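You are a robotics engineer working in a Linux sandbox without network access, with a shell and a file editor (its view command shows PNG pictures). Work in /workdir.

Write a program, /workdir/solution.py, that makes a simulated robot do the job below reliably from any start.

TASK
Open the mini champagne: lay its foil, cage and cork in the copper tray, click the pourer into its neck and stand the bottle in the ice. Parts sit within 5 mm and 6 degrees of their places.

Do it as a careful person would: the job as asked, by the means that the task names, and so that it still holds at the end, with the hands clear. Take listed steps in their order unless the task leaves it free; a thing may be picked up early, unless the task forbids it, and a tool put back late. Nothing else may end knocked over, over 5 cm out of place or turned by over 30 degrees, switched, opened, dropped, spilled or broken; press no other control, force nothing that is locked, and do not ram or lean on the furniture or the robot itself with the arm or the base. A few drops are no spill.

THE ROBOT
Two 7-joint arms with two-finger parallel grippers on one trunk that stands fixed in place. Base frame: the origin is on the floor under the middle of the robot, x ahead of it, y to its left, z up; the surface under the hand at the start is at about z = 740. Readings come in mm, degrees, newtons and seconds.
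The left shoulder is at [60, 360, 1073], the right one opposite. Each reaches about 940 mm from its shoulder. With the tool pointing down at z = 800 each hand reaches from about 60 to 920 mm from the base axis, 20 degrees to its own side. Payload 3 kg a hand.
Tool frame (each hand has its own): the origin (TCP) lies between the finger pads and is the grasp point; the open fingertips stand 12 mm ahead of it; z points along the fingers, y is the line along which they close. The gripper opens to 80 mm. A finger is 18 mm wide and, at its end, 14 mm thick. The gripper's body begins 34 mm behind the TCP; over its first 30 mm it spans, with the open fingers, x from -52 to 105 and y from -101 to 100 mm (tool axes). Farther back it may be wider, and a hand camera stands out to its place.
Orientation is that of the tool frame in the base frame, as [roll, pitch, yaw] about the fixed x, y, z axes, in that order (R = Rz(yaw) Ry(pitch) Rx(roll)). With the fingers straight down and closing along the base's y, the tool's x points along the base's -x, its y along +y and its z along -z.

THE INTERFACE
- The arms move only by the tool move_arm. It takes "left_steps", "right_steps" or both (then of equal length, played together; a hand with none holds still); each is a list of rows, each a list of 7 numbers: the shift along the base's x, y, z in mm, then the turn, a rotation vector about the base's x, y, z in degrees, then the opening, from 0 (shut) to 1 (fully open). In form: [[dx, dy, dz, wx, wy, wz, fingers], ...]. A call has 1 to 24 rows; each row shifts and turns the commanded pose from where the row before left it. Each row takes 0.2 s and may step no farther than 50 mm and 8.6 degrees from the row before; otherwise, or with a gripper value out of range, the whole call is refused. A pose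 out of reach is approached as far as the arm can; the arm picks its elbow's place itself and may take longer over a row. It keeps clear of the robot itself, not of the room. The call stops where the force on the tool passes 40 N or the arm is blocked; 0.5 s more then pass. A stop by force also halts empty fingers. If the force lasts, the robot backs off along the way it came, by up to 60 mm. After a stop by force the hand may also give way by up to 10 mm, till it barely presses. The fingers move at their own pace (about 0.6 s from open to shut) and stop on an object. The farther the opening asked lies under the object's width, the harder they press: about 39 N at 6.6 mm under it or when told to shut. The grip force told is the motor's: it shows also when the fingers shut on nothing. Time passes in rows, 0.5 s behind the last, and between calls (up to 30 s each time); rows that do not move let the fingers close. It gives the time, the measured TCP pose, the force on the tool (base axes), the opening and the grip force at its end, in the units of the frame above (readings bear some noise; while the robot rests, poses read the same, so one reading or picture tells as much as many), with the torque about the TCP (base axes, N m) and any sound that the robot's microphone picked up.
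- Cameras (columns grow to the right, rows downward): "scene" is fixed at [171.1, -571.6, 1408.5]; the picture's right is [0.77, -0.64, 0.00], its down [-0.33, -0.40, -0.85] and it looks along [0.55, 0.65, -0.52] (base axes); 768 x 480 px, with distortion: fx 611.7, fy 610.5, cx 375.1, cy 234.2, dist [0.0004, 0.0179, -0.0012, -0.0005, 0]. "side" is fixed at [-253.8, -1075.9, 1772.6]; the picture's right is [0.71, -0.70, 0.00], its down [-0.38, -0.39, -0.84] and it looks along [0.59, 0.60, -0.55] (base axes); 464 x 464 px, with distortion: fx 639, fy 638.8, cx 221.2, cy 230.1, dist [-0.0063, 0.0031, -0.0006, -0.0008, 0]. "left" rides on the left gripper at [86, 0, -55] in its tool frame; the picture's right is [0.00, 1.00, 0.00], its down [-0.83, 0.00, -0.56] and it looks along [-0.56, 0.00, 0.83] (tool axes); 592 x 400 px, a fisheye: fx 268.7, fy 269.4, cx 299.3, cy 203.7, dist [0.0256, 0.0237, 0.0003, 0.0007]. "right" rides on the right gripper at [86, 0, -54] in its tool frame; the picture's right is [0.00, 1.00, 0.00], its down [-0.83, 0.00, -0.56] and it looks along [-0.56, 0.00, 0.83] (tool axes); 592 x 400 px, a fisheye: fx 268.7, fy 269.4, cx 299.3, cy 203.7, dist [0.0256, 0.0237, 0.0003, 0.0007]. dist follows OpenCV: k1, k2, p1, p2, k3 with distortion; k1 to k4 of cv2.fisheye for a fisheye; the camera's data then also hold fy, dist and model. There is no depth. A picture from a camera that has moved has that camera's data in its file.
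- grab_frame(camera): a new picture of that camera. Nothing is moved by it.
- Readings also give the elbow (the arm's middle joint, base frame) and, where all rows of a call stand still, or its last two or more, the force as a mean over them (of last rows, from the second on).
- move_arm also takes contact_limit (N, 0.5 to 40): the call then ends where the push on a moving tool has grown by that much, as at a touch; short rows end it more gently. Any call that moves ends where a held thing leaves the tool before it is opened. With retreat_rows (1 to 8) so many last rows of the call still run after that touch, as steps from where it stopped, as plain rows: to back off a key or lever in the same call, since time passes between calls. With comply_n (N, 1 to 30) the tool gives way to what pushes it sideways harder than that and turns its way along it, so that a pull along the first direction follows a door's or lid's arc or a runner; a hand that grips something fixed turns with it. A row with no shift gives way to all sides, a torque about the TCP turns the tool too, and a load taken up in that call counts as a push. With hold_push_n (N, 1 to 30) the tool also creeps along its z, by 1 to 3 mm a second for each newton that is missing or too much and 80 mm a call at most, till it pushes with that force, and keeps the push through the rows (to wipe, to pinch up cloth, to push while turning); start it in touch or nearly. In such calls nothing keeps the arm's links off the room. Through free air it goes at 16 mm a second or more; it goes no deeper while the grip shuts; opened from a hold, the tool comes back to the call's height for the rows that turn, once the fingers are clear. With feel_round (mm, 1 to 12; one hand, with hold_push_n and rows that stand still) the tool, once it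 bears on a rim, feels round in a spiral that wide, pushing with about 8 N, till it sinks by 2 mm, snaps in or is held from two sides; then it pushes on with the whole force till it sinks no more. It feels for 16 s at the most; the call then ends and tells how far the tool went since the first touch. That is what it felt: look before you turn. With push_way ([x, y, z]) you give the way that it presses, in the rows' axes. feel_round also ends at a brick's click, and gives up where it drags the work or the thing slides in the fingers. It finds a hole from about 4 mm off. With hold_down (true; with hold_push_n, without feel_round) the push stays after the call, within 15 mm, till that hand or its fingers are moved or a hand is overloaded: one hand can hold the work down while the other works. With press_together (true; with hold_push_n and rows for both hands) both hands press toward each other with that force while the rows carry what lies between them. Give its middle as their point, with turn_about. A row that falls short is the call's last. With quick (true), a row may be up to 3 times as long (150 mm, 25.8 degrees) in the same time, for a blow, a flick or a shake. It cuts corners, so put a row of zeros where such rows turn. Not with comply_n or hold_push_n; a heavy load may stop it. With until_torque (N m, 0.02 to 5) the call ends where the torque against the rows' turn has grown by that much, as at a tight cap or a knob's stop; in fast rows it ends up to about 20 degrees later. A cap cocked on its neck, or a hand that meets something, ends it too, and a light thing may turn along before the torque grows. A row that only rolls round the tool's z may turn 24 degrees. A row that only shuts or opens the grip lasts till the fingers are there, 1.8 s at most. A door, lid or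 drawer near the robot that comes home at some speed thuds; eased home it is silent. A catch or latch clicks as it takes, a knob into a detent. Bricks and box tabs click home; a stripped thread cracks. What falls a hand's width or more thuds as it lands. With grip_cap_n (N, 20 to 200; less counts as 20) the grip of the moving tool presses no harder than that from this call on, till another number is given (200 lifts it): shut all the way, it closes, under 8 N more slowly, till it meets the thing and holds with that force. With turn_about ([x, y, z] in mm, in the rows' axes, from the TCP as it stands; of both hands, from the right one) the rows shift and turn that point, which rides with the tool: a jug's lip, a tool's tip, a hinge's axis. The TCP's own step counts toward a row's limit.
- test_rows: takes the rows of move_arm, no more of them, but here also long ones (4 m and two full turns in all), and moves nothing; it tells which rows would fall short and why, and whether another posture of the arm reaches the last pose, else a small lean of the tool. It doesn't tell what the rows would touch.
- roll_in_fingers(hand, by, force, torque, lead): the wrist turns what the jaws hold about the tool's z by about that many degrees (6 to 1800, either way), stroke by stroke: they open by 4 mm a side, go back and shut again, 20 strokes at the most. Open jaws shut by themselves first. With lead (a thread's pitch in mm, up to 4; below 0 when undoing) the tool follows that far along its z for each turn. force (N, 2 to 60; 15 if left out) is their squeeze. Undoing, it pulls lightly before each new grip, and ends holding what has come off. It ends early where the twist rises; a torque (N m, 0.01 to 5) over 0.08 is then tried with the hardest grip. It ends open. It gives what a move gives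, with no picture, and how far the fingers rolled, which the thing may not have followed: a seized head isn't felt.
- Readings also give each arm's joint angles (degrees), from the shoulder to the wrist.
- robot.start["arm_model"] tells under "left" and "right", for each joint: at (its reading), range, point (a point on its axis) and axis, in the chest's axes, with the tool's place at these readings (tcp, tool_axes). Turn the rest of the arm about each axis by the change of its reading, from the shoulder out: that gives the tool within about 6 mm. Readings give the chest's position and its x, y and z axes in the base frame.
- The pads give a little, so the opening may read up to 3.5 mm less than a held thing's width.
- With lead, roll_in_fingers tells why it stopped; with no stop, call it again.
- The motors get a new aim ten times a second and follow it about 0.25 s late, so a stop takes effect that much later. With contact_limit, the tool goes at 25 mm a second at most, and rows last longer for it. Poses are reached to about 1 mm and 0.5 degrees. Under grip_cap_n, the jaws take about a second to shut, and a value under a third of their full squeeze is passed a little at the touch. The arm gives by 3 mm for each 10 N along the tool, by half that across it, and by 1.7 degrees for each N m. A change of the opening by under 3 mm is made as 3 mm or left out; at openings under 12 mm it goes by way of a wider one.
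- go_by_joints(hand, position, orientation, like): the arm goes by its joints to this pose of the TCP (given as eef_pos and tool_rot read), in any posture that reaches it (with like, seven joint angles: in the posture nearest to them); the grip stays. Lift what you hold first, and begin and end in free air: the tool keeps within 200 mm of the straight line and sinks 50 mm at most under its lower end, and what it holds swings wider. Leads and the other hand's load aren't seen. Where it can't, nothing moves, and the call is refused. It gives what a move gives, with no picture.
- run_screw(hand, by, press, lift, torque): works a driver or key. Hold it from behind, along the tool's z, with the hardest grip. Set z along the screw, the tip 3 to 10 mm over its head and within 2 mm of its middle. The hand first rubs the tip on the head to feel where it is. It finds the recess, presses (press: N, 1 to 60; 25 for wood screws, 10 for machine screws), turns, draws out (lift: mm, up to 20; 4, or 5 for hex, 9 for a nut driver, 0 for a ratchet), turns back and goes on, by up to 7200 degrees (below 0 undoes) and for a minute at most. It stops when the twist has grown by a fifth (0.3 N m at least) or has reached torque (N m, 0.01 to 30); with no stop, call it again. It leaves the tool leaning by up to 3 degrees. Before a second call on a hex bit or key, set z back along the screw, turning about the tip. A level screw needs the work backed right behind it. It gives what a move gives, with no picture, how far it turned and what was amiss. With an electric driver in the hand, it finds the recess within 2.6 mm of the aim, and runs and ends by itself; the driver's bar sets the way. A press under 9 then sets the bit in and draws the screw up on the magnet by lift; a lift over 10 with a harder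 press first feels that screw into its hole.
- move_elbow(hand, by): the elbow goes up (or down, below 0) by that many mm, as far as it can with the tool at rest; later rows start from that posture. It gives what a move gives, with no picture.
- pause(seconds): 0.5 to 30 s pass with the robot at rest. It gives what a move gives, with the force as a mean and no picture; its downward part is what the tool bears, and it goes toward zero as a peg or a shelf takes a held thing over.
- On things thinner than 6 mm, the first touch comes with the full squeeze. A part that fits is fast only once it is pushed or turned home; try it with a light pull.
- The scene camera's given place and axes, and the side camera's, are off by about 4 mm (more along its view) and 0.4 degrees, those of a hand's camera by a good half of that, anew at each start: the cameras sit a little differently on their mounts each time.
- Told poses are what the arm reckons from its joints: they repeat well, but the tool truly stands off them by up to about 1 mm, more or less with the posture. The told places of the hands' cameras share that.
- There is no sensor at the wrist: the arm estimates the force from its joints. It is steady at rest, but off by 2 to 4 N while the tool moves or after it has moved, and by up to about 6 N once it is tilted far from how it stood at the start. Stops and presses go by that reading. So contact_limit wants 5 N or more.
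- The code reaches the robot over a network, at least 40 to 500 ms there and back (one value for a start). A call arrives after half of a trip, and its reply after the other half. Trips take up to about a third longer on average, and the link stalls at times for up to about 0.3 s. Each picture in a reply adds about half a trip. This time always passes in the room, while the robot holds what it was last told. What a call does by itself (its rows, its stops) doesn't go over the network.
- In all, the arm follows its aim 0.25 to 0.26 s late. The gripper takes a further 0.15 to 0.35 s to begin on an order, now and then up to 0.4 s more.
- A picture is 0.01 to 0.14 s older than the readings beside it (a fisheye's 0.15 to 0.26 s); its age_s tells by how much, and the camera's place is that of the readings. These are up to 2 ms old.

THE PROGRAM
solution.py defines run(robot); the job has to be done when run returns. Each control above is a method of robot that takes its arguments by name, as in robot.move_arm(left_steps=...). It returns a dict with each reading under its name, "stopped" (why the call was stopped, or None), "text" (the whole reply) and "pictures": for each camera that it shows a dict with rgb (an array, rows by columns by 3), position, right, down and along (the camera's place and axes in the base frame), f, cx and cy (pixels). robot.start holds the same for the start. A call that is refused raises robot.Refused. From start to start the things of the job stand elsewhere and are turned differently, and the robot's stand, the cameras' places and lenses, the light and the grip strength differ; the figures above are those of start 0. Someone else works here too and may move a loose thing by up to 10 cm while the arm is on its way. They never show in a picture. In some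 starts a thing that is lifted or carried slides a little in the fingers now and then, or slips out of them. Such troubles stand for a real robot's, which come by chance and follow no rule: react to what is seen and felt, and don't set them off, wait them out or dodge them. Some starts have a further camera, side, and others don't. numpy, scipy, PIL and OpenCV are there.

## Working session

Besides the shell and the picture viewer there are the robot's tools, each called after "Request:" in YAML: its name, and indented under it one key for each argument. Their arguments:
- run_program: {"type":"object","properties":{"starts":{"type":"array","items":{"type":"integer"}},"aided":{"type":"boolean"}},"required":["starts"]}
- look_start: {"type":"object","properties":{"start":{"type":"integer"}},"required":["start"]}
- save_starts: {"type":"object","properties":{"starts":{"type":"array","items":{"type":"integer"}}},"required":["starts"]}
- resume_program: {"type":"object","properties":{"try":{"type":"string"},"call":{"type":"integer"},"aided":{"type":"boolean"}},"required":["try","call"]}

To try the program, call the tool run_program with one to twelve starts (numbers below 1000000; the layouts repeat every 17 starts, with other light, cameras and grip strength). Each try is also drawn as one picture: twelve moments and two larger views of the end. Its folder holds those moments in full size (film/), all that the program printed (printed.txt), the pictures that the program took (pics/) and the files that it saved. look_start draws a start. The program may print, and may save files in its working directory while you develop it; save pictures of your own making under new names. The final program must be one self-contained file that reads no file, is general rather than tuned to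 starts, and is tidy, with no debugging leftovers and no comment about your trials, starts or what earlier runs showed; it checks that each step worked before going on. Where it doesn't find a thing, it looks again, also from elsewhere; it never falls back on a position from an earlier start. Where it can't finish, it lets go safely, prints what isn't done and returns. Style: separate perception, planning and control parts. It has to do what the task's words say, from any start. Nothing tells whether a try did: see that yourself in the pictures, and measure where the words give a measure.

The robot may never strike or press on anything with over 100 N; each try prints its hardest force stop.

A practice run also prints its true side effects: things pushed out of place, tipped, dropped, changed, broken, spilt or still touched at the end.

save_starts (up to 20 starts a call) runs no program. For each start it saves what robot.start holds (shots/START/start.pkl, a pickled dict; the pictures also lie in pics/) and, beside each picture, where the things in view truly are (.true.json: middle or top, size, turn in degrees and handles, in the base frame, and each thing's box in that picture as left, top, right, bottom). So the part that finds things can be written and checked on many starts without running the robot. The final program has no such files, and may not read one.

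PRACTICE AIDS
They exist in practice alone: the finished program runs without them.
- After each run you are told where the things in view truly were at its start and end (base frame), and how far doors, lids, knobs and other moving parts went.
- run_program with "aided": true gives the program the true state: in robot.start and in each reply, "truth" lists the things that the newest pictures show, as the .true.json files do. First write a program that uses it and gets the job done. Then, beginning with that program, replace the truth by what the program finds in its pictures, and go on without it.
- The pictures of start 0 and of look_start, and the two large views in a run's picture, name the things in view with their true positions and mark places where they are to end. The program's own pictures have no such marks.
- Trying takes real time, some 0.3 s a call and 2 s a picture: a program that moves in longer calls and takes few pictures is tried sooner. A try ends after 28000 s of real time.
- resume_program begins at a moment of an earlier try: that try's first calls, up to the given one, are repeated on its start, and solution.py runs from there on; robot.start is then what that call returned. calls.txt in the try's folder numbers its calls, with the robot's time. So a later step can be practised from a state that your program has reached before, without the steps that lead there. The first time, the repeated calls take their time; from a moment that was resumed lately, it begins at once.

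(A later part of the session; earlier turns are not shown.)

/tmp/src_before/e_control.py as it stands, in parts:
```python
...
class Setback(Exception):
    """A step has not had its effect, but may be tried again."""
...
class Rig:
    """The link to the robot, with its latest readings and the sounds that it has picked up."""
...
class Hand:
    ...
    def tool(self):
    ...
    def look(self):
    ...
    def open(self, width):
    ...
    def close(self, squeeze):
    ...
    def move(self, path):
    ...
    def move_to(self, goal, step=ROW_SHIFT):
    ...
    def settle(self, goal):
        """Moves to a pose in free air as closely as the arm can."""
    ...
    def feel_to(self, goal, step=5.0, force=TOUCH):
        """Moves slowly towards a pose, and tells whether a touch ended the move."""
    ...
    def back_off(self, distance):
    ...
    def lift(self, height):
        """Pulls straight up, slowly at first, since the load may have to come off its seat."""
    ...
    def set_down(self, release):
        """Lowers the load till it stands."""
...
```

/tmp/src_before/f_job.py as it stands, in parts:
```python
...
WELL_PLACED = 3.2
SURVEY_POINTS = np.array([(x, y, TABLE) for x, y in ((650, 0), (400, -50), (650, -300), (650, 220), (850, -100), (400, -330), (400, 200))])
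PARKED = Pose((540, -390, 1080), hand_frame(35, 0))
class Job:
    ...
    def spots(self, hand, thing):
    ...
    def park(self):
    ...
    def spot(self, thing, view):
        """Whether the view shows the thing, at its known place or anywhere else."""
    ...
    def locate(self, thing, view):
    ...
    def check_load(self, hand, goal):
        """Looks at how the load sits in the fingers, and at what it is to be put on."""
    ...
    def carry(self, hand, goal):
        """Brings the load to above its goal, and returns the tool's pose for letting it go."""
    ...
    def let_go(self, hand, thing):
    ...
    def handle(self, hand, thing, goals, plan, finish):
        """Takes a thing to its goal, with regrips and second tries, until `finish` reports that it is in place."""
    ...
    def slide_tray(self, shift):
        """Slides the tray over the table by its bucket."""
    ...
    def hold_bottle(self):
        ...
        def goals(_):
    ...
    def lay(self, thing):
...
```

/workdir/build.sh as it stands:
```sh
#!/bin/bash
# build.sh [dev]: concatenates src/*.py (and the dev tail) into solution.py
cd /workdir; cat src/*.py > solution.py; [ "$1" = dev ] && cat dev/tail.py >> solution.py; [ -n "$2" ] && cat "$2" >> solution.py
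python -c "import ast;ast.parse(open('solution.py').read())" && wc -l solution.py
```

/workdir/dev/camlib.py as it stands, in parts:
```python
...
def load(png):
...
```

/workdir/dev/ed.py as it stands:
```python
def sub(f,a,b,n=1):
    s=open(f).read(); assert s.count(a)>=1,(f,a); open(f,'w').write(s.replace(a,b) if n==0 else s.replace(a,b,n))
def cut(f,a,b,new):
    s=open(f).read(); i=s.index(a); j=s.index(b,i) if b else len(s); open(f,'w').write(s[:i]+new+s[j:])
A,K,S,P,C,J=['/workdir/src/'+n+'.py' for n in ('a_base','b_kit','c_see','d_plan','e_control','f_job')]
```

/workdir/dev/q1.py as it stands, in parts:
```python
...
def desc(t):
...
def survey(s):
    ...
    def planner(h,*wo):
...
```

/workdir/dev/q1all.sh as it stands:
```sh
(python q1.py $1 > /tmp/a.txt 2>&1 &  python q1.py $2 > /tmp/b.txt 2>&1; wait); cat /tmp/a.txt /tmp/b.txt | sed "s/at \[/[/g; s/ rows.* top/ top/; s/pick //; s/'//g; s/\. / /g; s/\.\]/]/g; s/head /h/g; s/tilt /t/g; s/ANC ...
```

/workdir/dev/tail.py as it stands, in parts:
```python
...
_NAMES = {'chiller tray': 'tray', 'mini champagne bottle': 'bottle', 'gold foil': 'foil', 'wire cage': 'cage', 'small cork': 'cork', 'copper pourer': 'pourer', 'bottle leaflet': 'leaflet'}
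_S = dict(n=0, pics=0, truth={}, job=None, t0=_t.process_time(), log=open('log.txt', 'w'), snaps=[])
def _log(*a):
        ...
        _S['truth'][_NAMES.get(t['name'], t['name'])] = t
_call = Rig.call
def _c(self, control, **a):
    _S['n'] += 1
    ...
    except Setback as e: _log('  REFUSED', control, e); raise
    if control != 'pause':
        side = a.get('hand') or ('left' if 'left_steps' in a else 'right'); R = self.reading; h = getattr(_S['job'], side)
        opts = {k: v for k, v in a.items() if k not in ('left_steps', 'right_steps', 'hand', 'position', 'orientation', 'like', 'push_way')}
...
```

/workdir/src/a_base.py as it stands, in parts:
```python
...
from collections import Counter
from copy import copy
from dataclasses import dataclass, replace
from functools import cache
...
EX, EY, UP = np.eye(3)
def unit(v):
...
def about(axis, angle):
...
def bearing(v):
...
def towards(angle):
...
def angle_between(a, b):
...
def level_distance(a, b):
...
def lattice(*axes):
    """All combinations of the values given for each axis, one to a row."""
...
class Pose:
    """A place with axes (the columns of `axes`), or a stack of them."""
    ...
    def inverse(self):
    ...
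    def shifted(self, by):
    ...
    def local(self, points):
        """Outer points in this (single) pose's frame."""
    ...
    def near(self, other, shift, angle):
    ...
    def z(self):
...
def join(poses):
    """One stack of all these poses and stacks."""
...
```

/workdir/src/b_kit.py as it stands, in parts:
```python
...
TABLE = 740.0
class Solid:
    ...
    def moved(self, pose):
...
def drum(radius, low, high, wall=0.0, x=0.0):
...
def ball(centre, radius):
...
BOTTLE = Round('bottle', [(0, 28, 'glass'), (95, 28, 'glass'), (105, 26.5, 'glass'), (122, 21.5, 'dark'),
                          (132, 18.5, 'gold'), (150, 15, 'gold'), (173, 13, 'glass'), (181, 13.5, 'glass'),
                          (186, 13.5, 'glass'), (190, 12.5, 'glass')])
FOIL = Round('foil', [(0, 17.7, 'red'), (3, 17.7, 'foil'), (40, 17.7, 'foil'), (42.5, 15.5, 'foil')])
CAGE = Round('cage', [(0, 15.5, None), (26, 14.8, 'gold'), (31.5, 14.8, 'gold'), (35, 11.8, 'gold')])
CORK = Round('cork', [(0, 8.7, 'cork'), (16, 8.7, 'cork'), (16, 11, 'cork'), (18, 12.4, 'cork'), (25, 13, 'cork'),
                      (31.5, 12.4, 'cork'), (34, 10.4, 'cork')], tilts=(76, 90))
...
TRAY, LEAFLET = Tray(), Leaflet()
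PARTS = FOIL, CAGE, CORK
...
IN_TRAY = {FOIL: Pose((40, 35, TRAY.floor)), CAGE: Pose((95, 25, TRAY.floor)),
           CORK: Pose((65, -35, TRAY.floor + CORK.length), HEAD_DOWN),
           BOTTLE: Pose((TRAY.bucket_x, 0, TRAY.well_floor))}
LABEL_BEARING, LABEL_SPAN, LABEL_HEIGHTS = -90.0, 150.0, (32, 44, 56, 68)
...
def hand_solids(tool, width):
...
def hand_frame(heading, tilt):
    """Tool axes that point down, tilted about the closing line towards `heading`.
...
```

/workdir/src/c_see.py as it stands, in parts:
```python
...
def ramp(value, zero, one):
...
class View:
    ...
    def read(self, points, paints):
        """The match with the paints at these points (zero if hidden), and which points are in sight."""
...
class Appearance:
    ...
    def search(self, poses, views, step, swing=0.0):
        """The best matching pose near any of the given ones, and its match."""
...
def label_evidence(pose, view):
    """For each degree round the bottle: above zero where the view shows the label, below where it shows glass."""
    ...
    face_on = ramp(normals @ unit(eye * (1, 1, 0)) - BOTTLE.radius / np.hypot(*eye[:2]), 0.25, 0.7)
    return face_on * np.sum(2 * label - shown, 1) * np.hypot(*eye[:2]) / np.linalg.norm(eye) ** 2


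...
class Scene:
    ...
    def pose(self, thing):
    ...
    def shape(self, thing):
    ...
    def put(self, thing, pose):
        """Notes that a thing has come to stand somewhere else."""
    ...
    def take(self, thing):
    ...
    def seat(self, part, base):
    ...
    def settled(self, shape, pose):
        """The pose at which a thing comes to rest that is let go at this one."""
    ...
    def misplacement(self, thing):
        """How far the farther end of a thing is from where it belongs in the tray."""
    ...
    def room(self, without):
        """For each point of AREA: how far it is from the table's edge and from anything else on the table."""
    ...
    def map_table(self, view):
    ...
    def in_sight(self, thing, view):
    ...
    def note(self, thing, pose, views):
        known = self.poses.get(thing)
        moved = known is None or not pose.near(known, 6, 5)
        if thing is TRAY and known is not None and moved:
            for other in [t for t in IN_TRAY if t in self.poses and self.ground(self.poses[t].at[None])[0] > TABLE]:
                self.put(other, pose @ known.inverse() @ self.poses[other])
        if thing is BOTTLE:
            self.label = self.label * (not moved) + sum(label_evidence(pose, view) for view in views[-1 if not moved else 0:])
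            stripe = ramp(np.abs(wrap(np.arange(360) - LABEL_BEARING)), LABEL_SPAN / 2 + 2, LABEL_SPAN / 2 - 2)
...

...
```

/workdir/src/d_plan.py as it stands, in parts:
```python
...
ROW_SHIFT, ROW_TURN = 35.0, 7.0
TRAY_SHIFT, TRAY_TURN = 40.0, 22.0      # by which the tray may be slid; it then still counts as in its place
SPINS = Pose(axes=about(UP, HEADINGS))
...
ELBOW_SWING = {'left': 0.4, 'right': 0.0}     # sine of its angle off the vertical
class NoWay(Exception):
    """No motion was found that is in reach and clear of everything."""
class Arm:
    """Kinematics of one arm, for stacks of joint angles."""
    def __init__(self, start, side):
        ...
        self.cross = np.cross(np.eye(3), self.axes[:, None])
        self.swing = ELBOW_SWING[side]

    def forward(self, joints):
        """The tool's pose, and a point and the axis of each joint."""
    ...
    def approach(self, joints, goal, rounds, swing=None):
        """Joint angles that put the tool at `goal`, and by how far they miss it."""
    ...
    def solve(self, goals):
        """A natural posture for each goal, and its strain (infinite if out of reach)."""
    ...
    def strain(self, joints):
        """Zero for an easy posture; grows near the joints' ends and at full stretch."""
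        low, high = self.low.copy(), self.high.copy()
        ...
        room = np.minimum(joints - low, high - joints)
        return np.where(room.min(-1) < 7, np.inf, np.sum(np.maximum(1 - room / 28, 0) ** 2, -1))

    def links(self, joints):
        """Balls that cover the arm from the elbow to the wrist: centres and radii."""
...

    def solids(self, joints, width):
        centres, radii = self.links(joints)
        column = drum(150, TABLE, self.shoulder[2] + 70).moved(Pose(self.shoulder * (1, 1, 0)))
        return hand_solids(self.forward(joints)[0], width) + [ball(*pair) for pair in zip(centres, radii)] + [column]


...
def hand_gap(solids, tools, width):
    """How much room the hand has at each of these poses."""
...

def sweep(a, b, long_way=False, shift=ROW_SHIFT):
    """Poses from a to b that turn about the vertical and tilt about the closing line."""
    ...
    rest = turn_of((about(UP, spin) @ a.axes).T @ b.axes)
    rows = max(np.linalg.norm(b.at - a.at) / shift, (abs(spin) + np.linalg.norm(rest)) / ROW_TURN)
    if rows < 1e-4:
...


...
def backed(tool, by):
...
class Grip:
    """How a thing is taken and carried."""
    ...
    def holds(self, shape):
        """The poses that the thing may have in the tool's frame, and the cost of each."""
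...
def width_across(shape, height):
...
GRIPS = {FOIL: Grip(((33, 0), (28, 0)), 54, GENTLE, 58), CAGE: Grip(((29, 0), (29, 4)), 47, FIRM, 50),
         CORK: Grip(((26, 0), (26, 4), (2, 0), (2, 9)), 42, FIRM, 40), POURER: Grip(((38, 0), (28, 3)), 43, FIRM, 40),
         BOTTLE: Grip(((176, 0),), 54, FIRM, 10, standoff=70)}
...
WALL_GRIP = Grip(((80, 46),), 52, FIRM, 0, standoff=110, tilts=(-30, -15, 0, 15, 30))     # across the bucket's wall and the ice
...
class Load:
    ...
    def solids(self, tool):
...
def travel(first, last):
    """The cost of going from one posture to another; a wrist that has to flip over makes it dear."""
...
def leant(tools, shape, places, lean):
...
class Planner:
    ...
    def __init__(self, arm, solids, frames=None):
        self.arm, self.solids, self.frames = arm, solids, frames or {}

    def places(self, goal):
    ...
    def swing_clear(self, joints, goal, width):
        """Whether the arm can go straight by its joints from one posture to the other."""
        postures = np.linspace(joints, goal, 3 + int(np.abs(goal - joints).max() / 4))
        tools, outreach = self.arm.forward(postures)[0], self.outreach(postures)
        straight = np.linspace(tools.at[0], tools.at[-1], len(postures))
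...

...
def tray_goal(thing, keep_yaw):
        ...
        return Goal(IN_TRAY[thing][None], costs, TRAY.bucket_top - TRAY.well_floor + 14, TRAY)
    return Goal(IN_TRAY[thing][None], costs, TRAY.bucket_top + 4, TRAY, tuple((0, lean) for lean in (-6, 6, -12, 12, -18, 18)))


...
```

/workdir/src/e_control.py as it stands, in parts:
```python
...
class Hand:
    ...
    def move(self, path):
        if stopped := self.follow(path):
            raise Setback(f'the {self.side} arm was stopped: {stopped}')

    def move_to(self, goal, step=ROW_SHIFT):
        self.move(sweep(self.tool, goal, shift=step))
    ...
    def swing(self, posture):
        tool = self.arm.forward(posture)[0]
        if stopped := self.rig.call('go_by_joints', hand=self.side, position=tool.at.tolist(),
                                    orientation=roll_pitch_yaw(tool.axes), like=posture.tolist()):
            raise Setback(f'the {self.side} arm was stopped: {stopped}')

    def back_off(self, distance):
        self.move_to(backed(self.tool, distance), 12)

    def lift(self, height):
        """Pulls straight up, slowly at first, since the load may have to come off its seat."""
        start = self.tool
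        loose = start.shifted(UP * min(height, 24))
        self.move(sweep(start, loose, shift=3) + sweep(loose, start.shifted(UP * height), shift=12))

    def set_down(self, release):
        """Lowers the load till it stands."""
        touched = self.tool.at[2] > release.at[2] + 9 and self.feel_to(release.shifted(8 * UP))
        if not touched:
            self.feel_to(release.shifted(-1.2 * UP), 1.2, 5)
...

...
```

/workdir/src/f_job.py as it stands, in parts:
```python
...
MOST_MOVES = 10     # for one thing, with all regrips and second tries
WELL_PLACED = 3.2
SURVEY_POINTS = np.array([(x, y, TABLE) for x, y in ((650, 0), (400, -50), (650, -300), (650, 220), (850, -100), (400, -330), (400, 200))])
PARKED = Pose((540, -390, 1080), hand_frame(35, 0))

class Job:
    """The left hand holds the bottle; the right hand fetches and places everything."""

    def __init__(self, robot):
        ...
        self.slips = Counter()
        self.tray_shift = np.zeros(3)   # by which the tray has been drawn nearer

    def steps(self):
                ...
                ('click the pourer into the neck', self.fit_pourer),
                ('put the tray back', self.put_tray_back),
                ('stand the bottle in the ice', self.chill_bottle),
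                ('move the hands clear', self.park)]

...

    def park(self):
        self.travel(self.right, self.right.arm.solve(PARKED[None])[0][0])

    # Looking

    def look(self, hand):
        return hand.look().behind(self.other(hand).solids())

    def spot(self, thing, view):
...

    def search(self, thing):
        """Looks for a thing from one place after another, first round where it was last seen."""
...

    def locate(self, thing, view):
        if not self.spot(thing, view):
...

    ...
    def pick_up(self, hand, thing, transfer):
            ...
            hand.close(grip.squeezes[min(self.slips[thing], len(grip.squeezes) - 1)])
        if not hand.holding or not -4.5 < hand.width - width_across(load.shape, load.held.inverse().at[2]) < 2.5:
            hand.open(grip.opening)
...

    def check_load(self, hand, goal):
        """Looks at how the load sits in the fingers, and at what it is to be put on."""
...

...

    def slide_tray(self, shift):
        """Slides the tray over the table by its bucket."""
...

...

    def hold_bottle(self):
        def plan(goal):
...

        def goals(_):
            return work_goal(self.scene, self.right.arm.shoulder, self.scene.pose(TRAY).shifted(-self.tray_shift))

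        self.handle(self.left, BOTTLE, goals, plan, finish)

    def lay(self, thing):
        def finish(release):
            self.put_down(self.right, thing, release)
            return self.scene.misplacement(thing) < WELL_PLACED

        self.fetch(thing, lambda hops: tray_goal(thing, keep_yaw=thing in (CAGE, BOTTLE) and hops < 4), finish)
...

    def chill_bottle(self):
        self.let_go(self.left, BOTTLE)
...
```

```bash
cd /workdir/dev; cat > q7.py <<'EOF'
from q1 import *
import io,contextlib,lib
s=int(sys.argv[1])
with contextlib.redirect_stdout(io.StringIO()): st,sc=survey(s)
A=Arm(st,'right'); T0=sc.poses[TRAY]; solids=sc.solids(TRAY,BOTTLE,*PARTS); near=bearing(A.shoulder-T0.at)
for sh,aside,sw in eval(sys.argv[2]):
    tray=Pose(T0.at+sh*towards(near+aside),about(UP,sw)@T0.axes)
    P=Planner(A,solids+[x.moved(tray) for x in TRAY.solids],{TRAY:tray}); out=f'{sh} {aside} {sw}:'
    for part in PARTS:
        held,hc=GRIPS[part].holds(part); steep=(IN_TRAY[part]@held.inverse()).z[:,2]<-0.3
        tools,c,q,si=P.placings(part,held[steep],tray_goal(part,False),GRIPS[part].opening); c=c+hc[steep]
        k=np.unravel_index(c.argmin(),c.shape); t=tools[k]
        out+=f" | {level_distance((tray@IN_TRAY[part]).at,A.shoulder):.0f} {c[0].min():.1f} {c.min():.1f} n{np.isfinite(c).sum()} L{k[0]} {desc(t).split(']')[1]} h{held[steep][k[2]].inverse().at[2]:.0f} gap {hand_gap(P.solids,t[None],GRIPS[part].opening)[0]:.0f} q4 {q[k][3]:.0f}"
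        P.solids+=[x.moved(tray@IN_TRAY[part]) for x in part.solids]
    print(out,flush=True)
EOF
export OMP_NUM_THREADS=1 OPENBLAS_NUM_THREADS=1; (python q7.py 7 "product((40,46),(-25,0,25),(22,))" > /tmp/a.txt 2>&1 & python q7.py 7 "product((40,46),(-25,0,25),(27,))" > /tmp/b.txt 2>&1; wait); cat /tmp/a.txt /tmp/b.txt
```

```text
40 -25 22: | 783 0.1 0.1 n189 L0  head 142 tilt -23 h33 gap 11 q4 70 | 817 0.6 0.6 n63 L0  head -98 tilt -22 h29 gap 8 q4 48 | 857 inf inf n0 L0  head -98 tilt 0 h26 gap -4 q4 0
40 0 22: | 778 0.1 0.1 n224 L0  head 142 tilt -23 h33 gap 11 q4 73 | 811 0.5 0.5 n79 L0  head -98 tilt -22 h29 gap 8 q4 52 | 852 inf inf n0 L0  head -98 tilt 0 h26 gap -4 q4 0
40 25 22: | 781 0.1 0.1 n237 L0  head 142 tilt -23 h33 gap 11 q4 72 | 813 0.5 0.5 n81 L0  head -98 tilt -22 h29 gap 8 q4 50 | 855 inf inf n0 L0  head -98 tilt 0 h26 gap -4 q4 0
46 -25 22: | 778 0.1 0.1 n188 L0  head 142 tilt -23 h33 gap 11 q4 72 | 812 0.5 0.5 n73 L0  head -98 tilt -22 h29 gap 8 q4 52 | 852 inf inf n0 L0  head -98 tilt 0 h26 gap -4 q4 0
46 0 22: | 772 0.1 0.1 n244 L0  head 142 tilt -23 h33 gap 11 q4 75 | 805 0.4 0.4 n88 L0  head -98 tilt -22 h29 gap 8 q4 56 | 846 inf 3.3 n2 L6  head 22 tilt 16 h2 gap 3 q4 39
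46 25 22: | 775 0.1 0.1 n264 L0  head 142 tilt -23 h33 gap 11 q4 74 | 807 0.4 0.4 n87 L0  head -98 tilt -22 h29 gap 8 q4 53 | 850 inf 3.5 n2 L6  head 22 tilt 16 h2 gap 3 q4 36
40 -25 27: | 779 0.1 0.1 n247 L0  head 147 tilt -22 h33 gap 11 q4 74 | 809 0.4 0.4 n93 L0  head -93 tilt -22 h29 gap 8 q4 51 | 853 inf inf n0 L0  head -93 tilt 0 h26 gap -4 q4 0
40 0 27: | 774 0.1 0.1 n263 L0  head 147 tilt -22 h33 gap 11 q4 76 | 803 0.4 0.4 n115 L0  head -93 tilt -22 h29 gap 8 q4 54 | 848 inf 3.2 n2 L6  head 27 tilt 16 h2 gap 3 q4 43
40 25 27: | 777 0.1 0.1 n277 L0  head 147 tilt -22 h33 gap 11 q4 76 | 805 0.4 0.4 n105 L0  head -93 tilt -22 h29 gap 8 q4 52 | 851 inf 3.3 n2 L6  head 27 tilt 16 h2 gap 3 q4 40
46 -25 27: | 773 0.1 0.1 n248 L0  head 147 tilt -22 h33 gap 11 q4 76 | 804 0.4 0.4 n102 L0  head -93 tilt -22 h29 gap 8 q4 54 | 848 inf 3.2 n2 L6  head 27 tilt 16 h2 gap 3 q4 41
46 0 27: | 768 0.1 0.1 n281 L0  head 147 tilt -22 h33 gap 11 q4 78 | 797 0.4 0.4 n126 L0  head -83 tilt -15 h29 gap 9 q4 48 | 842 inf 3.0 n2 L6  head 27 tilt 16 h2 gap 3 q4 48
46 25 27: | 771 0.1 0.1 n302 L0  head 147 tilt -22 h33 gap 11 q4 78 | 799 0.4 0.4 n119 L0  head -93 tilt -22 h29 gap 8 q4 55 | 845 inf 3.0 n2 L6  head 27 tilt 16 h2 gap 3 q4 46
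```

```bash
cd /workdir; ls runs/026_start7; cat lg.sh; grep -n "ERR\|WALL\|approach" runs/026_start7/log.txt | cut -c1-170 | tail -50; cat dev/y1.py dev/y2.py 2>/dev/null | head -80
```

```text
calls.txt
film
film.png
log.txt
pics
printed.txt
snaps.pkl
solution.py
#!/bin/bash
# lg.sh RUN [from_line] : condensed log without plain moves
f=$(ls -d /workdir/runs/$1* | head -1)/log.txt
tail -n +${2:-1} $f | grep -v "picture\|journey \[\|delivery [0-9]" | grep -v "^  #.*\] *$" | grep -v "^  #.*dq[0-9] *$" | sed 's/ z\[[^]]*\]//; s/array//g; s/; the commanded pose.*one//; s/ q\[[^]]*\]//; s/(.\..s)$//; s/the force on the tool changed by as much as was asked/touch/; s/  */ /g' | cut -c1-170
8:    find tray True [ 876.2 -170.9  740. ] y60.4 z[0. 0. 1.] ERR [  3.2  -0.9 -48. ] yaw -0.6 tilt 0.0/0 (0.2s)
10:    find stand True [ 685.8 -141.2  740. ] y0.0 z[0. 0. 1.] ERR [  0.8  -1.2 -37. ] yaw 90.0 tilt 0.0/0 (1.5s)
11:    find bottle True [709.1  61.2 739.9] y-33.0 z[-0.  0.  1.] ERR [-0.  -0.7 -0.1] yaw -1.0 tilt 0.1/0 (1.4s)
16:    confirm tray True [ 876.6 -170.1  740. ] y60.5 z[0. 0. 1.] ERR [  3.6  -0.1 -48. ] yaw -0.5 tilt 0.0/0 (0.1s)
17:    approach tray cost 0.0 pick [ 809.9 -241.3  820. ] h121 t0 l0 anchor None (0.4s)
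25:    confirm tray True [ 763.6 -258.5  740. ] y64.2 z[0. 0. 1.] ERR [  3.6   0.5 -48. ] yaw 0.2 tilt 0.0/0 (0.0s)
35:    confirm bottle True [709.   59.6 740.5] y-31.0 z[0. 0. 1.] ERR [ 0.3 -2.1  0.5] yaw 1.0 tilt 0.2/0 (0.3s)
36:    approach bottle cost 1.8 pick [707.8  62.5 823.5] h119 t-90 l0 anchor None (0.6s)
44:    in_hand bottle (array([ 2.8,  0.6, -0.4]), array([-0. , -1.7,  0.2])) ERR [ 0.8 -3.9  8.2] yaw 1.1 tilt 1.6/0 (0.3s)
52:    confirm bottle True [669.8  24.3 740. ] y-41.3 z[ 0. -0.  1.] ERR [ 2.3  0.9 -0. ] yaw -0.3 tilt 0.9/0 (0.1s)
53:    approach foil cost 0.4 pick [670.8  21.4 942.9] h139 t-22 l-0 anchor tray (2.3s)
61:    in_hand foil (array([-2.3, -0.7,  1.5]), array([0.1, 1.1, 0.1])) ERR [ 0.6  0.5 -2.1] yaw 0.2 tilt 1.2/1 (0.6s)
62:    confirm tray True [ 763.3 -258.5  740. ] y64.1 z[0. 0. 1.] ERR [  3.3   0.5 -48. ] yaw 0.1 tilt 0.0/0 (0.1s)
69:    confirm foil True [ 750.8 -205.2  744. ] y-56.1 z[-0.  0.  1.] ERR [0.8 0.8 0.3] yaw 0.9 tilt 0.0/0 (0.0s)
76:    confirm bottle True [668.   22.9 740.1] y-40.3 z[0. 0. 1.] ERR [0.5 1.  0.1] yaw 1.7 tilt 0.3/1 (0.2s)
77:    approach cage cost 0.6 pick [669.   23.2 944.1] h-60 t-8 l-0 anchor tray (2.6s)
85:    in_hand cage (array([-2. ,  0. , -0.9]), array([-0. ,  0.8, -0. ])) ERR [ 0.5  0.3 -0.7] yaw 4.3 tilt 1.0/1 (0.2s)
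86:    confirm tray True [ 762.9 -258.8  740. ] y64.4 z[0. 0. 1.] ERR [  2.9   0.2 -48. ] yaw 0.4 tilt 0.0/0 (0.1s)
94:    confirm cage True [ 784.4 -161.5  744. ] y64.7 z[-0.  0.  1.] ERR [ 1.4 -0.5  0.5] yaw 3.7 tilt 0.0/0 (0.0s)
102:    confirm bottle True [666.3  22.3 740. ] y-41.3 z[0. 0. 1.] ERR [-0.1  0.4  0. ] yaw 0.7 tilt 1.0/0 (0.2s)
103:    approach cork cost 3.6 pick [670.9  18.7 940. ] h-71 t-68 l-1 anchor None (10.2s)
112:    in_hand cork (array([-2.3,  0.2,  0.3]), array([-0. ,  0.4, -0. ])) ERR [ 1.7 -0.1 -0.3] yaw -4.8 tilt 89.3/91 (0.2s)
120:    confirm cork True [ 711.8 -523.1  748.4] y60.4 z[-1.   0.1  0.2] ERR [ 1.5 -0.8  0.6] yaw 2.4 tilt 76.0/76 (0.0s)
126:    confirm cork True [ 712.4 -522.6  748.4] y61.0 z[-1.   0.1  0.2] ERR [ 2.1 -0.5  0.6] yaw 3.0 tilt 76.0/76 (0.1s)
127:    approach cork cost 4.1 pick [ 712.7 -522.4  757.7] h173 t22 l1 anchor None (2.8s)
137:    in_hand cork (array([ 0.3,  0.2, -0.1]), array([0., 4., 0.])) ERR [0.8 0.  2.3] yaw -4.8 tilt 161.1/158 (0.1s)
144:    confirm cork True [ 700.2 -516.4  774. ] y-145.4 z[ 0. -0. -1.] ERR [1.2 0.6 0. ] yaw -18.4 tilt 180.0/180 (0.0s)
150:    confirm cork True [ 700.4 -516.2  774. ] y-145.4 z[ 0. -0. -1.] ERR [1.4 0.8 0. ] yaw -18.4 tilt 180.0/180 (0.1s)
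151:    approach cork cost 0.4 pick [ 700.4 -516.2  772. ] h165 t-0 l0 anchor tray (1.1s)
158:    in_hand cork (array([ 1.5,  0. , -0.2]), array([-0.2, -0.6, -0. ])) ERR [ 1.9  0.2 -0. ] yaw -23.9 tilt 179.2/179 (0.1s)
159:    confirm tray True [ 760.8 -258.   740. ] y63.8 z[0. 0. 1.] ERR [  0.8   1.  -48. ] yaw -0.2 tilt 0.0/0 (0.1s)
167:    confirm cork True [ 822.8 -214.5  778. ] y-116.3 z[ 0.  0. -1.] ERR [1.8 0.5 0. ] yaw -24.3 tilt 180.0/180 (0.0s)
172:    confirm stand True [ 685.9 -140.6  740. ] y0.0 z[0. 0. 1.] ERR [  0.9  -0.6 -37. ] yaw 90.0 tilt 0.0/0 (0.4s)
173:    approach pourer cost 0.4 pick [ 685.9 -140.6  781. ] h50 t0 l0 anchor bottle (1.5s)
180:    in_hand pourer (array([-1.5, -0.8,  0.4]), array([ 0. , -2.7,  0. ])) ERR [1.2 0.4 0.3] yaw 92.5 tilt 2.4/1 (0.4s)
181:    confirm bottle True [670.6  21.6 739.8] y-40.3 z[-0.  0.  1.] ERR [ 2.2 -0.2 -0.2] yaw 1.7 tilt 0.3/0 (0.2s)
198:    confirm tray True [ 761.1 -258.2  740. ] y64.0 z[0. 0. 1.] ERR [  1.1   0.8 -48. ] yaw -0.0 tilt 0.0/0 (0.1s)
199:    approach tray cost 0.0 pick [ 694.9 -326.3  820. ] h114 t0 l0 anchor None (0.4s)
207:    confirm tray True [ 877.2 -172.   740. ] y59.9 z[0. 0. 1.] ERR [  3.2   0.  -48. ] yaw -0.1 tilt 0.0/0 (0.0s)
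216:    confirm bottle True [668.5  23.8 740.3] y-40.2 z[ 0. -0.  1.] ERR [0.8 1.3 0.3] yaw 1.8 tilt 0.3/0 (0.1s)
217:    approach bottle cost 1.4 pick [669.1  22.9 916.3] h-130 t-53 l-0 anchor None (2.3s)
225:    in_hand bottle (array([-7.1, -0.4, -7.7]), array([ 0.1, -3.2,  0.2])) ERR [ 1.9 -2.9 -1.9] yaw 1.8 tilt 3.4/1 (0.1s)
232:    confirm bottle True [670.2  21.6 740.4] y40.0 z[ 0. -0.  1.] ERR [-0.2  1.2  0.4] yaw 2.0 tilt 0.5/0 (0.1s)
238:    confirm bottle True [670.9  21.6 740.8] y40.0 z[ 0. -0.  1.] ERR [0.5 1.1 0.8] yaw 2.0 tilt 0.5/0 (0.2s)
239:    approach bottle cost 0.7 pick [672.   20.7 916.8] h150 t-52 l-0 anchor tray (1.0s)
246:    in_hand bottle (array([ 7.7, -0.4, -0.8]), array([0. , 1.3, 0.1])) ERR [ 1.1 -0.5 10.3] yaw -2.1 tilt 1.3/1 (0.1s)
247:    confirm tray True [ 877.3 -171.3  740. ] y60.2 z[0. 0. 1.] ERR [  3.3   0.7 -48. ] yaw 0.2 tilt 0.0/0 (0.1s)
255:    confirm bottle True [ 850.  -217.7  756.5] y60.1 z[ 0. -0.  1.] ERR [1.1 1.  0.5] yaw -1.9 tilt 0.2/0 (0.1s)

def run(robot):
    rig=Rig(robot); h=Hand(rig,'right'); h.opening=0
    for cap in (20,200):
        h.close(cap); print('cap',cap,'w',h.width,'g',h.read('grip_force')); z0=h.tool.at[2]; out=''
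        for i in range(12):
            r=h.play([[0,0,2,0,0,0]]+[STILL]*2); out+=f" {h.tool.at[2]-z0:.1f}/{h.read('force')[2]:.0f}/{h.width}"
            if r or rig.sounds or h.width<26: break
        print(out,r,rig.sounds)
        if rig.sounds: break
        h.open(54); h.move_to(h.tool.shifted(UP*(z0-h.tool.at[2]-3)))
    h.close(200); h.play([STILL]*10); print('full',h.width,h.read('grip_force'),rig.sounds)

def run(robot):
    rig=Rig(robot); h=Hand(rig,'right'); h.opening=0
    def show(t): print(t,h.tool.at,h.read('force'),h.width,rig.sounds, rig.reading['text'].split('\n')[0][:200])
    show('start')
    for f in (14,21):
        h.play([STILL]*10,hold_push_n=f,push_way=[0,0,-1]); show(f)
    print([l[:200] for l in rig.reading['text'].split('\n') if not l.startswith(('left','right','chest'))])
    for i in range(6):
        h.play([[0,0,2,0,0,0],STILL,STILL]); show('up2')
        if h.read('force')[2]<3: break
    h.open(43); show('open'); h.play([[0,0,10,0,0,0]]*2); show('up20')
```

```bash
cd /workdir/dev; cat > q8.py <<'EOF'
from q1 import *
import io,contextlib,lib
with contextlib.redirect_stdout(io.StringIO()): st,sc=survey(7)
A=Arm(st,'right'); T0=sc.poses[TRAY]; solids=sc.solids(TRAY,BOTTLE,*PARTS); near=bearing(A.shoulder-T0.at)
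for sh,aside,sw in eval(sys.argv[1]):
    tray=Pose(T0.at+sh*towards(near+aside),about(UP,sw)@T0.axes)
    P=Planner(A,solids+[x.moved(tray) for x in TRAY.solids]+[x.moved(tray@IN_TRAY[p]) for p in (FOIL,CAGE) for x in p.solids],{TRAY:tray})
    place=tray@IN_TRAY[CORK]; print(sh,aside,sw,level_distance(place.at,A.shoulder))
    for h in (2,-3):
      for lean in (0,6,12,18,24,30):
        best=[]
        for sg in (1,-1):
            hd,tl,off=lattice(np.arange(0,360,4),np.arange(-50,51,5),(0,6)).T
            tools=Pose(place.at-UP*h-towards(hd)*(off*np.sign(tl))[:,None],hand_frame(hd,tl))
            if lean: tools=leant(tools,CORK,place[None],(0,sg*lean))
            c,q=P.rate(tools,30 if len(sys.argv)>2 else 42); ok=np.isfinite(c)
            for k in np.flatnonzero(ok): best.append((c[k],f"{sg*lean} h{hd[k]:.0f} t{tl[k]:.0f} o{off[k]:.0f} gap {hand_gap(P.solids,tools[k][None],42)[0]:.1f} q4 {q[k][3]:.0f} q7 {q[k][6]:.0f}"))
        best.sort(); print('  h',h,'lean',lean,'n',len(best),[f'{c:.1f} {t}' for c,t in best[:2]],flush=True)
EOF
export OMP_NUM_THREADS=1 OPENBLAS_NUM_THREADS=1; (python q8.py "[(40,0,22)]" > /tmp/a.txt 2>&1 & python q8.py "[(44,0,25)]" > /tmp/b.txt 2>&1; wait); cat /tmp/a.txt /tmp/b.txt
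```

```text
40 0 22 852.1559053221075
  h 2 lean 0 n 0 []
  h 2 lean 6 n 0 []
  h 2 lean 12 n 0 []
  h 2 lean 18 n 4 ['0.9 18 h28 t15 o0 gap 7.9 q4 38 q7 1', '0.9 -18 h208 t-15 o0 gap 7.9 q4 38 q7 -179']
  h 2 lean 24 n 8 ['1.2 24 h20 t20 o0 gap 4.6 q4 42 q7 17', '1.2 -24 h200 t-20 o0 gap 4.6 q4 42 q7 -163']
  h 2 lean 30 n 6 ['1.5 30 h16 t25 o0 gap 3.0 q4 44 q7 29', '1.5 -30 h196 t-25 o0 gap 3.0 q4 43 q7 -151']
  h -3 lean 0 n 0 []
  h -3 lean 6 n 0 []
  h -3 lean 12 n 12 ['0.9 -12 h216 t-15 o0 gap 7.6 q4 43 q7 -194', '0.9 12 h32 t15 o0 gap 6.7 q4 40 q7 -9']
  h -3 lean 18 n 6 ['0.4 18 h28 t20 o0 gap 8.1 q4 51 q7 4', '0.4 -18 h208 t-20 o0 gap 8.1 q4 51 q7 -176']
  h -3 lean 24 n 25 ['0.5 24 h20 t20 o0 gap 8.8 q4 43 q7 17', '0.6 -24 h200 t-20 o0 gap 8.8 q4 42 q7 -163']
  h -3 lean 30 n 37 ['0.8 30 h8 t30 o0 gap 7.8 q4 41 q7 37', '0.8 30 h12 t25 o6 gap 6.5 q4 43 q7 32']
44 0 25 845.7211902215537
  h 2 lean 0 n 0 []
  h 2 lean 6 n 1 ['2.0 -6 h216 t-15 o0 gap 2.8 q4 42 q7 -199']
  h 2 lean 12 n 0 []
  h 2 lean 18 n 4 ['0.7 18 h28 t15 o0 gap 6.5 q4 45 q7 3', '0.7 -18 h208 t-15 o0 gap 6.5 q4 45 q7 -177']
  h 2 lean 24 n 18 ['0.9 24 h24 t15 o0 gap 6.8 q4 41 q7 12', '0.9 -24 h204 t-15 o0 gap 6.8 q4 40 q7 -168']
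  h 2 lean 30 n 21 ['1.0 30 h16 t20 o0 gap 7.2 q4 37 q7 24', '1.0 -30 h196 t-20 o0 gap 7.2 q4 37 q7 -156']
  h -3 lean 0 n 0 []
  h -3 lean 6 n 3 ['1.5 -6 h312 t30 o6 gap 3.0 q4 43 q7 91', '1.5 6 h132 t-30 o6 gap 3.0 q4 43 q7 -89']
  h -3 lean 12 n 18 ['0.7 12 h36 t10 o6 gap 7.6 q4 42 q7 -13', '0.7 -12 h216 t-15 o0 gap 7.3 q4 49 q7 -193']
  h -3 lean 18 n 14 ['0.3 18 h32 t15 o0 gap 8.8 q4 50 q7 -1', '0.3 -18 h212 t-15 o0 gap 8.8 q4 49 q7 -181']
  h -3 lean 24 n 55 ['0.3 24 h28 t15 o0 gap 9.6 q4 47 q7 9', '0.3 -24 h208 t-15 o0 gap 9.6 q4 47 q7 -171']
  h -3 lean 30 n 63 ['0.4 30 h16 t25 o0 gap 8.2 q4 49 q7 31', '0.4 -30 h196 t-25 o0 gap 8.2 q4 49 q7 -149']
```

```bash
cd /workdir/dev; cat > /tmp/e.py <<'EOF'
from ed import *
sub(P,"TRAY_SHIFT, TRAY_TURN = 40.0, 22.0","TRAY_SHIFT, TRAY_TURN = 42.0, 23.0")
sub(P,"Grip(((26, 0), (26, 4), (2, 0), (2, 9)), 42","Grip(((26, 0), (26, 4), (2, 0), (2, 9), (-3, 0)), 42")
sub(P,"for lean in (-6, 6, -12, 12, -18, 18))","for lean in (-6, 6, -12, 12, -18, 18, -23, 23))")
# shunned postures, columns
sub(P,"        self.swing = ELBOW_SWING[side]\n","        self.swing = ELBOW_SWING[side]\n        self.shunned = []   # postures at which the arm was stopped, or to which it would not go\n")
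sub(P,'''        """Zero for an easy posture; grows near the joints' ends and at full stretch."""''','''        """Zero for an easy posture; grows near the joints' ends, at full stretch and near shunned postures."""''')
sub(P,"""        return np.where(room.min(-1) < 7, np.inf, np.sum(np.maximum(1 - room / 28, 0) ** 2, -1))
""","""        doubt = sum(2 * ramp(np.abs(joints - posture).max(-1), 30, 5) for posture in self.shunned)
        return np.where(room.min(-1) < 7, np.inf, np.sum(np.maximum(1 - room / 28, 0) ** 2, -1) + doubt)
""")
sub(P,"""    def solids(self, joints, width):
        centres, radii = self.links(joints)
        column = drum(150, TABLE, self.shoulder[2] + 70).moved(Pose(self.shoulder * (1, 1, 0)))
        return hand_solids(self.forward(joints)[0], width) + [ball(*pair) for pair in zip(centres, radii)] + [column]
""","""    def column(self, radius):
        return drum(radius, TABLE, self.shoulder[2] + 70).moved(Pose(self.shoulder * (1, 1, 0)))

    def solids(self, joints, width):
        balls = [ball(*pair) for pair in zip(*self.links(joints))]
        return hand_solids(self.forward(joints)[0], width) + balls + [self.column(150)]
""")
sub(P,"        self.arm, self.solids, self.frames = arm, solids, frames or {}\n","        self.arm, self.solids, self.frames = arm, solids + [arm.column(115)], frames or {}\n")
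sub(P,"""        postures = np.linspace(joints, goal, 3 + int(np.abs(goal - joints).max() / 4))
""","""        if self.arm.strain(goal) >= 2:
            return False
        postures = np.linspace(joints, goal, 3 + int(np.abs(goal - joints).max() / 4))
""")
sub(P,"def sweep(a, b, long_way=False, shift=ROW_SHIFT):","def sweep(a, b, long_way=False, shift=ROW_SHIFT, angle=ROW_TURN):")
sub(P,"np.linalg.norm(rest)) / ROW_TURN)","np.linalg.norm(rest)) / angle)")
sub(C,"""        if stopped := self.follow(path):
            raise Setback(f'the {self.side} arm was stopped: {stopped}')
""","""        if stopped := self.follow(path):
            self.arm.shunned.append(self.joints)
            raise Setback(f'the {self.side} arm was stopped: {stopped}')
""")
sub(C,"""        tool = self.arm.forward(posture)[0]
        if stopped""","""        tool = self.arm.forward(posture)[0]
        self.arm.shunned.append(posture)    # unless the arm gets there
        if stopped""")
sub(C,"""like=posture.tolist()):
            raise Setback(f'the {self.side} arm was stopped: {stopped}')
""","""like=posture.tolist()):
            raise Setback(f'the {self.side} arm was stopped: {stopped}')
        self.arm.shunned.pop()
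""")
cut(C,"    def lift(self, height):","    def set_down(",'''    def lift(self, height):
        """Pulls straight up, slowly at first, and tells whether the load came off its seat."""
        start = self.tool
        if self.follow(sweep(start, start.shifted(UP * min(height, 24)), shift=3)) or self.read('force')[2] < -15:
            self.feel_to(start, 3, 30)
            return False
        self.move_to(start.shifted(UP * height), 12)
        return True

''')
# label
sub(S,"""    return face_on * np.sum(2 * label - shown, 1) * np.hypot(*eye[:2]) / np.linalg.norm(eye) ** 2
""","""    side_on = ramp(angle_between(unit(eye - UP * np.mean(LABEL_HEIGHTS)), UP), 22, 45)
    return face_on * side_on * np.sum(2 * label - shown, 1) / np.linalg.norm(eye)
""")
sub(S,"""        moved = known is None or not pose.near(known, 6, 5)
        if thing is TRAY and known is not None and moved:
""","""        moved = known is None or not pose.near(known, 12, 6)
        if thing is TRAY and known is not None and moved:
""")
sub(S,"self.label = self.label * (not moved) + sum(label_evidence(pose, view) for view in views[-1 if not moved else 0:])","self.label = self.label * (0.02 if moved else 1) + sum(label_evidence(pose, view) for view in views[0 if moved else -1:])")
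# job
sub(J,"        self.tray_shift = np.zeros(3)   # by which the tray has been drawn nearer\n","")
sub(J,"""                ('put the tray back', self.put_tray_back),
                ('stand the bottle in the ice', self.chill_bottle),
                ('move the hands clear', self.park)]""","""                ('see that the parts are still in place', self.review_parts),
                ('stand the bottle in the ice', self.chill_bottle),
                ('check the finished tray', self.review_parts),
                ('move the hands clear', self.park)]""")
sub(J,"""    def park(self):
        self.travel(self.right, self.right.arm.solve(PARKED[None])[0][0])
""","""    def park(self):
        self.travel(self.right, self.right.arm.solve(PARKED[None])[0][0])

    def withdraw(self, hand):
        \"\"\"Takes an empty hand as far from where it is as a plain move can.\"\"\"
        paths = [path for path, _ in self.planner(hand).ways_out(hand.joints, hand.opening) if path]
        hand.move(max(paths, key=lambda path: np.linalg.norm(path[-1].at - hand.tool.at), default=[]))
""")
cut(J,"        if not hand.holding or not -4.5 <","    def check_load(","""        gripped = hand.holding and -4.5 < hand.width - width_across(load.shape, load.held.inverse().at[2]) < 2.5
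        if not (gripped and hand.lift(grip.lift)):
            hand.open(grip.opening)
            hand.move_to(backed(transfer.pick, grip.standoff), 12)
            raise Setback(f'the {thing.name} did not come along with the fingers')
        hand.load = replace(load, base=self.scene.bases.get(thing))
        self.scene.take(thing)

""")
cut(J,"    def slide_tray(","    def hold_bottle(",'''    def slide_tray(self, transfer, place):
        """Slides the tray over the table by its bucket."""
        hand, held = self.right, transfer.load.held
        hand.settle(backed(transfer.pick, 40))
        if not hand.feel_to(transfer.pick):
            hand.close(WALL_GRIP.squeezes[0])
        if hand.holding:
            hand.follow(sweep(hand.tool, place @ held.inverse(), shift=4, angle=2))
            self.scene.put(TRAY, self.scene.settled(TRAY, hand.tool @ held))
        hand.open(WALL_GRIP.opening)
        hand.back_off(WALL_GRIP.standoff)
        self.locate(TRAY, self.look(hand))

    # The steps

    def draw_tray_near(self):
        hand, scene = self.right, self.scene
        place = tray_in_reach(scene, hand.arm)
        for _ in range(4):
            expected = scene.pose(TRAY)
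            if place is None or expected.near(place, 4, 3):
                break
            transfer = self.approach(hand, TRAY, lambda: self.planner(hand, TRAY).tow(scene.pose(TRAY), place))
            if scene.pose(TRAY).near(expected, 12, 6):
                self.slide_tray(transfer, place)
            else:
                place = tray_in_reach(scene, hand.arm)
        self.park()

''')
sub(J,"""        def goals(_):
            return work_goal(self.scene, self.right.arm.shoulder, self.scene.pose(TRAY).shifted(-self.tray_shift))

        self.handle(self.left, BOTTLE, goals, plan, finish)""","""        self.handle(self.left, BOTTLE, lambda _: work_goal(self.scene, self.right.arm.shoulder), plan, finish)""")
sub(J,"            return self.scene.misplacement(thing) < WELL_PLACED\n","            return self.scene.misplacement(thing) < (IN_THE_WELL if thing is BOTTLE else WELL_PLACED)\n")
sub(J,"WELL_PLACED = 3.2\n","WELL_PLACED, STILL_PLACED, IN_THE_WELL = 3.2, 4.2, 12.0     # the well in the ice centres the bottle by itself\n")
cut(J,"    def chill_bottle(",None,'''    def review_parts(self):
        for _ in range(3):
            view = self.search(TRAY, (self.scene.pose(TRAY) @ IN_TRAY[FOIL]).at)
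            for part in PARTS:
                if self.scene.in_sight(part, view):
                    self.locate(part, view)
                else:
                    self.search(part)
            astray = [part for part in PARTS if self.scene.misplacement(part) > STILL_PLACED]
            for part in astray:
                self.lay(part)
            if not astray:
                return

    def chill_bottle(self):
        if self.left.load:
            self.let_go(self.left, BOTTLE)
            self.withdraw(self.left)
        self.search(BOTTLE)
        self.lay(BOTTLE)

    def give_up(self):
        """Stands whatever is held on the table, and moves the hands clear."""
        for hand in (self.right, self.left):
            with suppress(NoWay, Setback):
                if hand.holding and hand is self.right:
                    hand.set_down(self.carry(hand, rest_goal(hand.load.shape, self.spots(hand, hand.load.shape))))
            with suppress(NoWay, Setback):
                if hand.holding:
                    hand.feel_to(hand.tool.shifted(UP * (TABLE - hand.tool.at[2])), 2)
                    grip = hand.load.grip
                    hand.open(grip.opening)
                    hand.back_off(grip.standoff)
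                self.withdraw(hand)


def run(robot):
    job = Job(robot)
    steps = job.steps()
    for index, (_, step) in enumerate(steps):
        try:
            persevere(step)
        except (NoWay, Setback) as trouble:
            job.give_up()
            print(f'Stopped, since {trouble}. Not done: {"; ".join(name for name, _ in steps[index:])}.')
            return
    print('The job is done.')
''')
sub(J,"class Job:",'''def persevere(step, tries=3):
    """Runs a step, again after a setback."""
    for _ in range(tries - 1):
        try:
            return step()
        except Setback as setback:
            print(f'Trying again, since {setback}.')
    return step()


class Job:''')
cut(J,"    def search(self, thing):","    def locate(",'''    def search(self, thing, focus=None):
        """Looks for a thing from one place after another, first round where it was last seen. Returns the view that shows it."""
        nearby = [(self.scene.poses[thing].at + 40 * UP if focus is None else focus, 290)] * 3 if thing in self.scene.poses else []
        eyes = []
        for target, distance in nearby + [(point, 450) for point in SURVEY_POINTS]:
            try:
                self.travel(self.right, self.planner(self.right).lookout(target, distance, eyes))
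            except NoWay:
                continue
            view = self.look(self.right)
            eyes.append(view.eye)
            found = self.spot(thing, view)
            if TRAY in self.scene.poses:
                self.scene.map_table(view)
            if found:
                return view
        raise NoWay(f'the {thing.name} is nowhere to be seen')

''')
sub(A,"from copy import copy\n","from contextlib import suppress\nfrom copy import copy\n")
# tail: truth changes
sub("tail.py","""    if control != 'pause':
""","""    _watch(self.reading)
    if control != 'pause':
""")
sub("tail.py","_call = Rig.call\n","""_S['last'] = {}
def _watch(r):
    job = _S['job']
    for t in r.get('truth') or []:
        n = _NAMES.get(t['name'], t['name']); c = np.array(t['centre'], float)
        hands = [h for h in (job.left, job.right) if h.load and h.load.shape.name == n and h.holding]
        if hands: key = (hands[0].side, id(hands[0].load)); v = hands[0].tool.local(c)
        else: key = None; v = c
        old = _S['last'].get(n)
        if old and old[0] == key and np.linalg.norm(v - old[1]) < 2: continue
        if old and old[0] == key: _log(f"    !! {n} {'SLID in ' + key[0] if key else 'MOVED'} by {v - old[1]} now {c} yaw {t.get('yaw')} tilt {t.get('tilt')}")
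        _S['last'][n] = key, v
_call = Rig.call
""")
EOF
PYTHONPATH=. python /tmp/e.py; cd ..; ./build.sh dev; cd dev; export OMP_NUM_THREADS=1 OPENBLAS_NUM_THREADS=1; time bash q1all.sh "7 5" "9 13"
```

```text
2123 solution.py
START 7 2.9s
 tray plan 37s 23.0
 tow [-41 -10] cost 1.9 legs [11] [ 823 -179 820] h30 t0
 NOWAY the left arm has no clear way
 not found bottle
START 5 2.1s
 tray plan 17s False
 l bottle cost 3.2 legs [0, J, J, J, 3] [314 -6 823] h171 t-90 -> [347 61 823] h170 t-90 top 828 lean 0 3.1s q [ 118 41 -37 152 -106 69 12]
 r foil cost 0.5 legs [0, J, 1] [350 60 943] h-70 t-23 -> [ 543 -103 777] h-108 t-23 top 993 * lean 0 3.6s q [ 28 22 1 133 62 17 77]
 r cage cost 0.5 legs [11] [350 60 944] h-40 t-15 -> [ 487 -105 773] h32 t-15 top 988 * lean 0 3.3s q [ 38 25 -7 124 4 47 -4]
 r cork cost 3.8 legs [4, J, 1] [354 59 940] h170 t90 -> [366 -52 757] h120 t-0 top 980 lean 90 56.9s q [ 40 14 4 149 -4 17 -72]
 r cork cost 3.6 legs [39] [378 -74 758] h-60 t-44 -> [468 75 777] h112 t37 top 972 lean 157 8.8s q [ 25 31 15 121 58 34 -126]
 r cork cost 0.5 legs [21] [467 77 772] h62 t-15 -> [503 -40 776] h132 t-15 top 876 * lean 180 2.2s q [ 38 24 1 127 -30 32 -68]
 r pourer cost 0.3 legs [4, J, 4] [ 540 -212 781] h-170 t0 -> [350 60 950] h-130 t0 top 980 * lean 0 1.3s q [ 36 -1 19 131 1 50 -175]
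 r bottle cost 0.8 legs [40] [350 60 916] h40 t-53 -> [628 -49 932] h112 t-53 top 1026 * lean 0 0.8s q [ 46 38 1 83 -47 88 -51]
START 9 3.7s
 tray plan 41s -23.0
 tow [-40 -12] cost 0.9 legs [10] [ 743 -168 820] h1 t0
 l bottle cost 3.2 legs [0, J, J, J, 6] [760 174 822] h118 t-90 -> [618 153 823] h120 t-90 top 828 lean 0 12.7s q [ 31 44 -25 127 135 94 20]
 r foil cost 1.5 legs [16] [620 150 943] h10 t8 -> [ 809 -136 777] h-12 t8 top 995 * lean 0 2.4s q [22 56 -7 71 2 47 30]
 r cage cost 0.6 legs [24] [620 150 944] h110 t-15 -> [ 851 -173 773] h168 t-15 top 984 * lean 0 1.9s q [ 10 59 7 69 -19 41 -142]
 r cork cost 3.5 legs [4, J, 2] [617 147 940] h40 t45 -> [ 658 -331 757] h100 t-45 top 971 lean 90 15.6s q [ 0 41 18 107 -68 65 -36]
 r cork cost 2.8 legs [5, J, 5] [ 663 -356 758] h100 t29 -> [ 660 -359 776] h-72 t-59 top 801 lean 164 5.7s q [ 1 60 -27 78 64 100 29]
 r cork cost 0.3 legs [34] [ 658 -355 772] h88 t15 -> [ 793 -208 776] h88 t15 top 876 * lean 180 1.3s q [ 9 52 -1 77 21 50 -93]
 r pourer cost 0.4 legs [4, J, 4] [635 9 781] h-20 t0 -> [620 150 950] h-10 t0 top 980 * lean 0 1.2s q [40 44 3 64 -3 73 53]
 r bottle cost 0.9 legs [1, J, 2] [620 150 916] h-110 t-53 -> [ 710 -114 932] h-52 t-53 top 1026 * lean 0 0.6s q [ 8 62 -9 41 51 109 56]
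START 13 1.8s
 tray plan 44s 0.0
 tow [-18 -38] cost 0.0 legs [15] [ 785 -243 820] h138 t0
 l bottle cost 2.5 legs [0, J, 6] [771 132 823] h116 t-90 -> [669 63 823] h110 t-90 top 828 lean 0 1.1s q [ 35 51 -24 110 133 90 28]
 r foil cost 0.4 legs [22] [670 60 943] h160 t-22 -> [ 766 -151 777] h148 t-23 top 992 * lean 0 2.4s q [ 26 45 -8 95 -26 30 -106]
 r cage cost 0.7 legs [23] [670 60 944] h30 t-7 -> [778 -96 773] h-72 t-7 top 990 * lean 0 2.3s q [ 27 59 -13 65 22 58 80]
 r cork cost 3.9 legs [4, J, 2] [667 58 940] h30 t45 -> [ 697 -452 757] h110 t-45 top 972 lean 90 13.7s q [-20 42 25 110 -87 56 -43]
 r cork cost 3.4 legs [5, J, 5] [ 706 -476 758] h110 t29 -> [ 700 -469 776] h-82 t-59 top 801 lean 164 4.3s q [-14 68 -22 60 63 103 37]
 r cork cost 0.8 legs [5, J, 6] [ 703 -457 772] h68 t-23 -> [ 831 -121 776] h128 t-22 top 916 * lean 180 1.4s q [ 16 65 12 56 -39 59 -87]
 r pourer cost 0.4 legs [23] [682 -91 781] h-10 t0 -> [670 60 950] h-10 t-0 top 980 * lean 0 1.5s q [33 39 2 71 -1 69 45]
 r bottle cost 0.9 legs [3, J, 5] [670 60 916] h-50 t-53 -> [ 798 -247 932] h-152 t-53 top 1026 * lean 0 0.6s q [ 17 23 -8 110 106 17 65]
real	2m40.298s
user	5m12.803s
sys	0m0.840s
```

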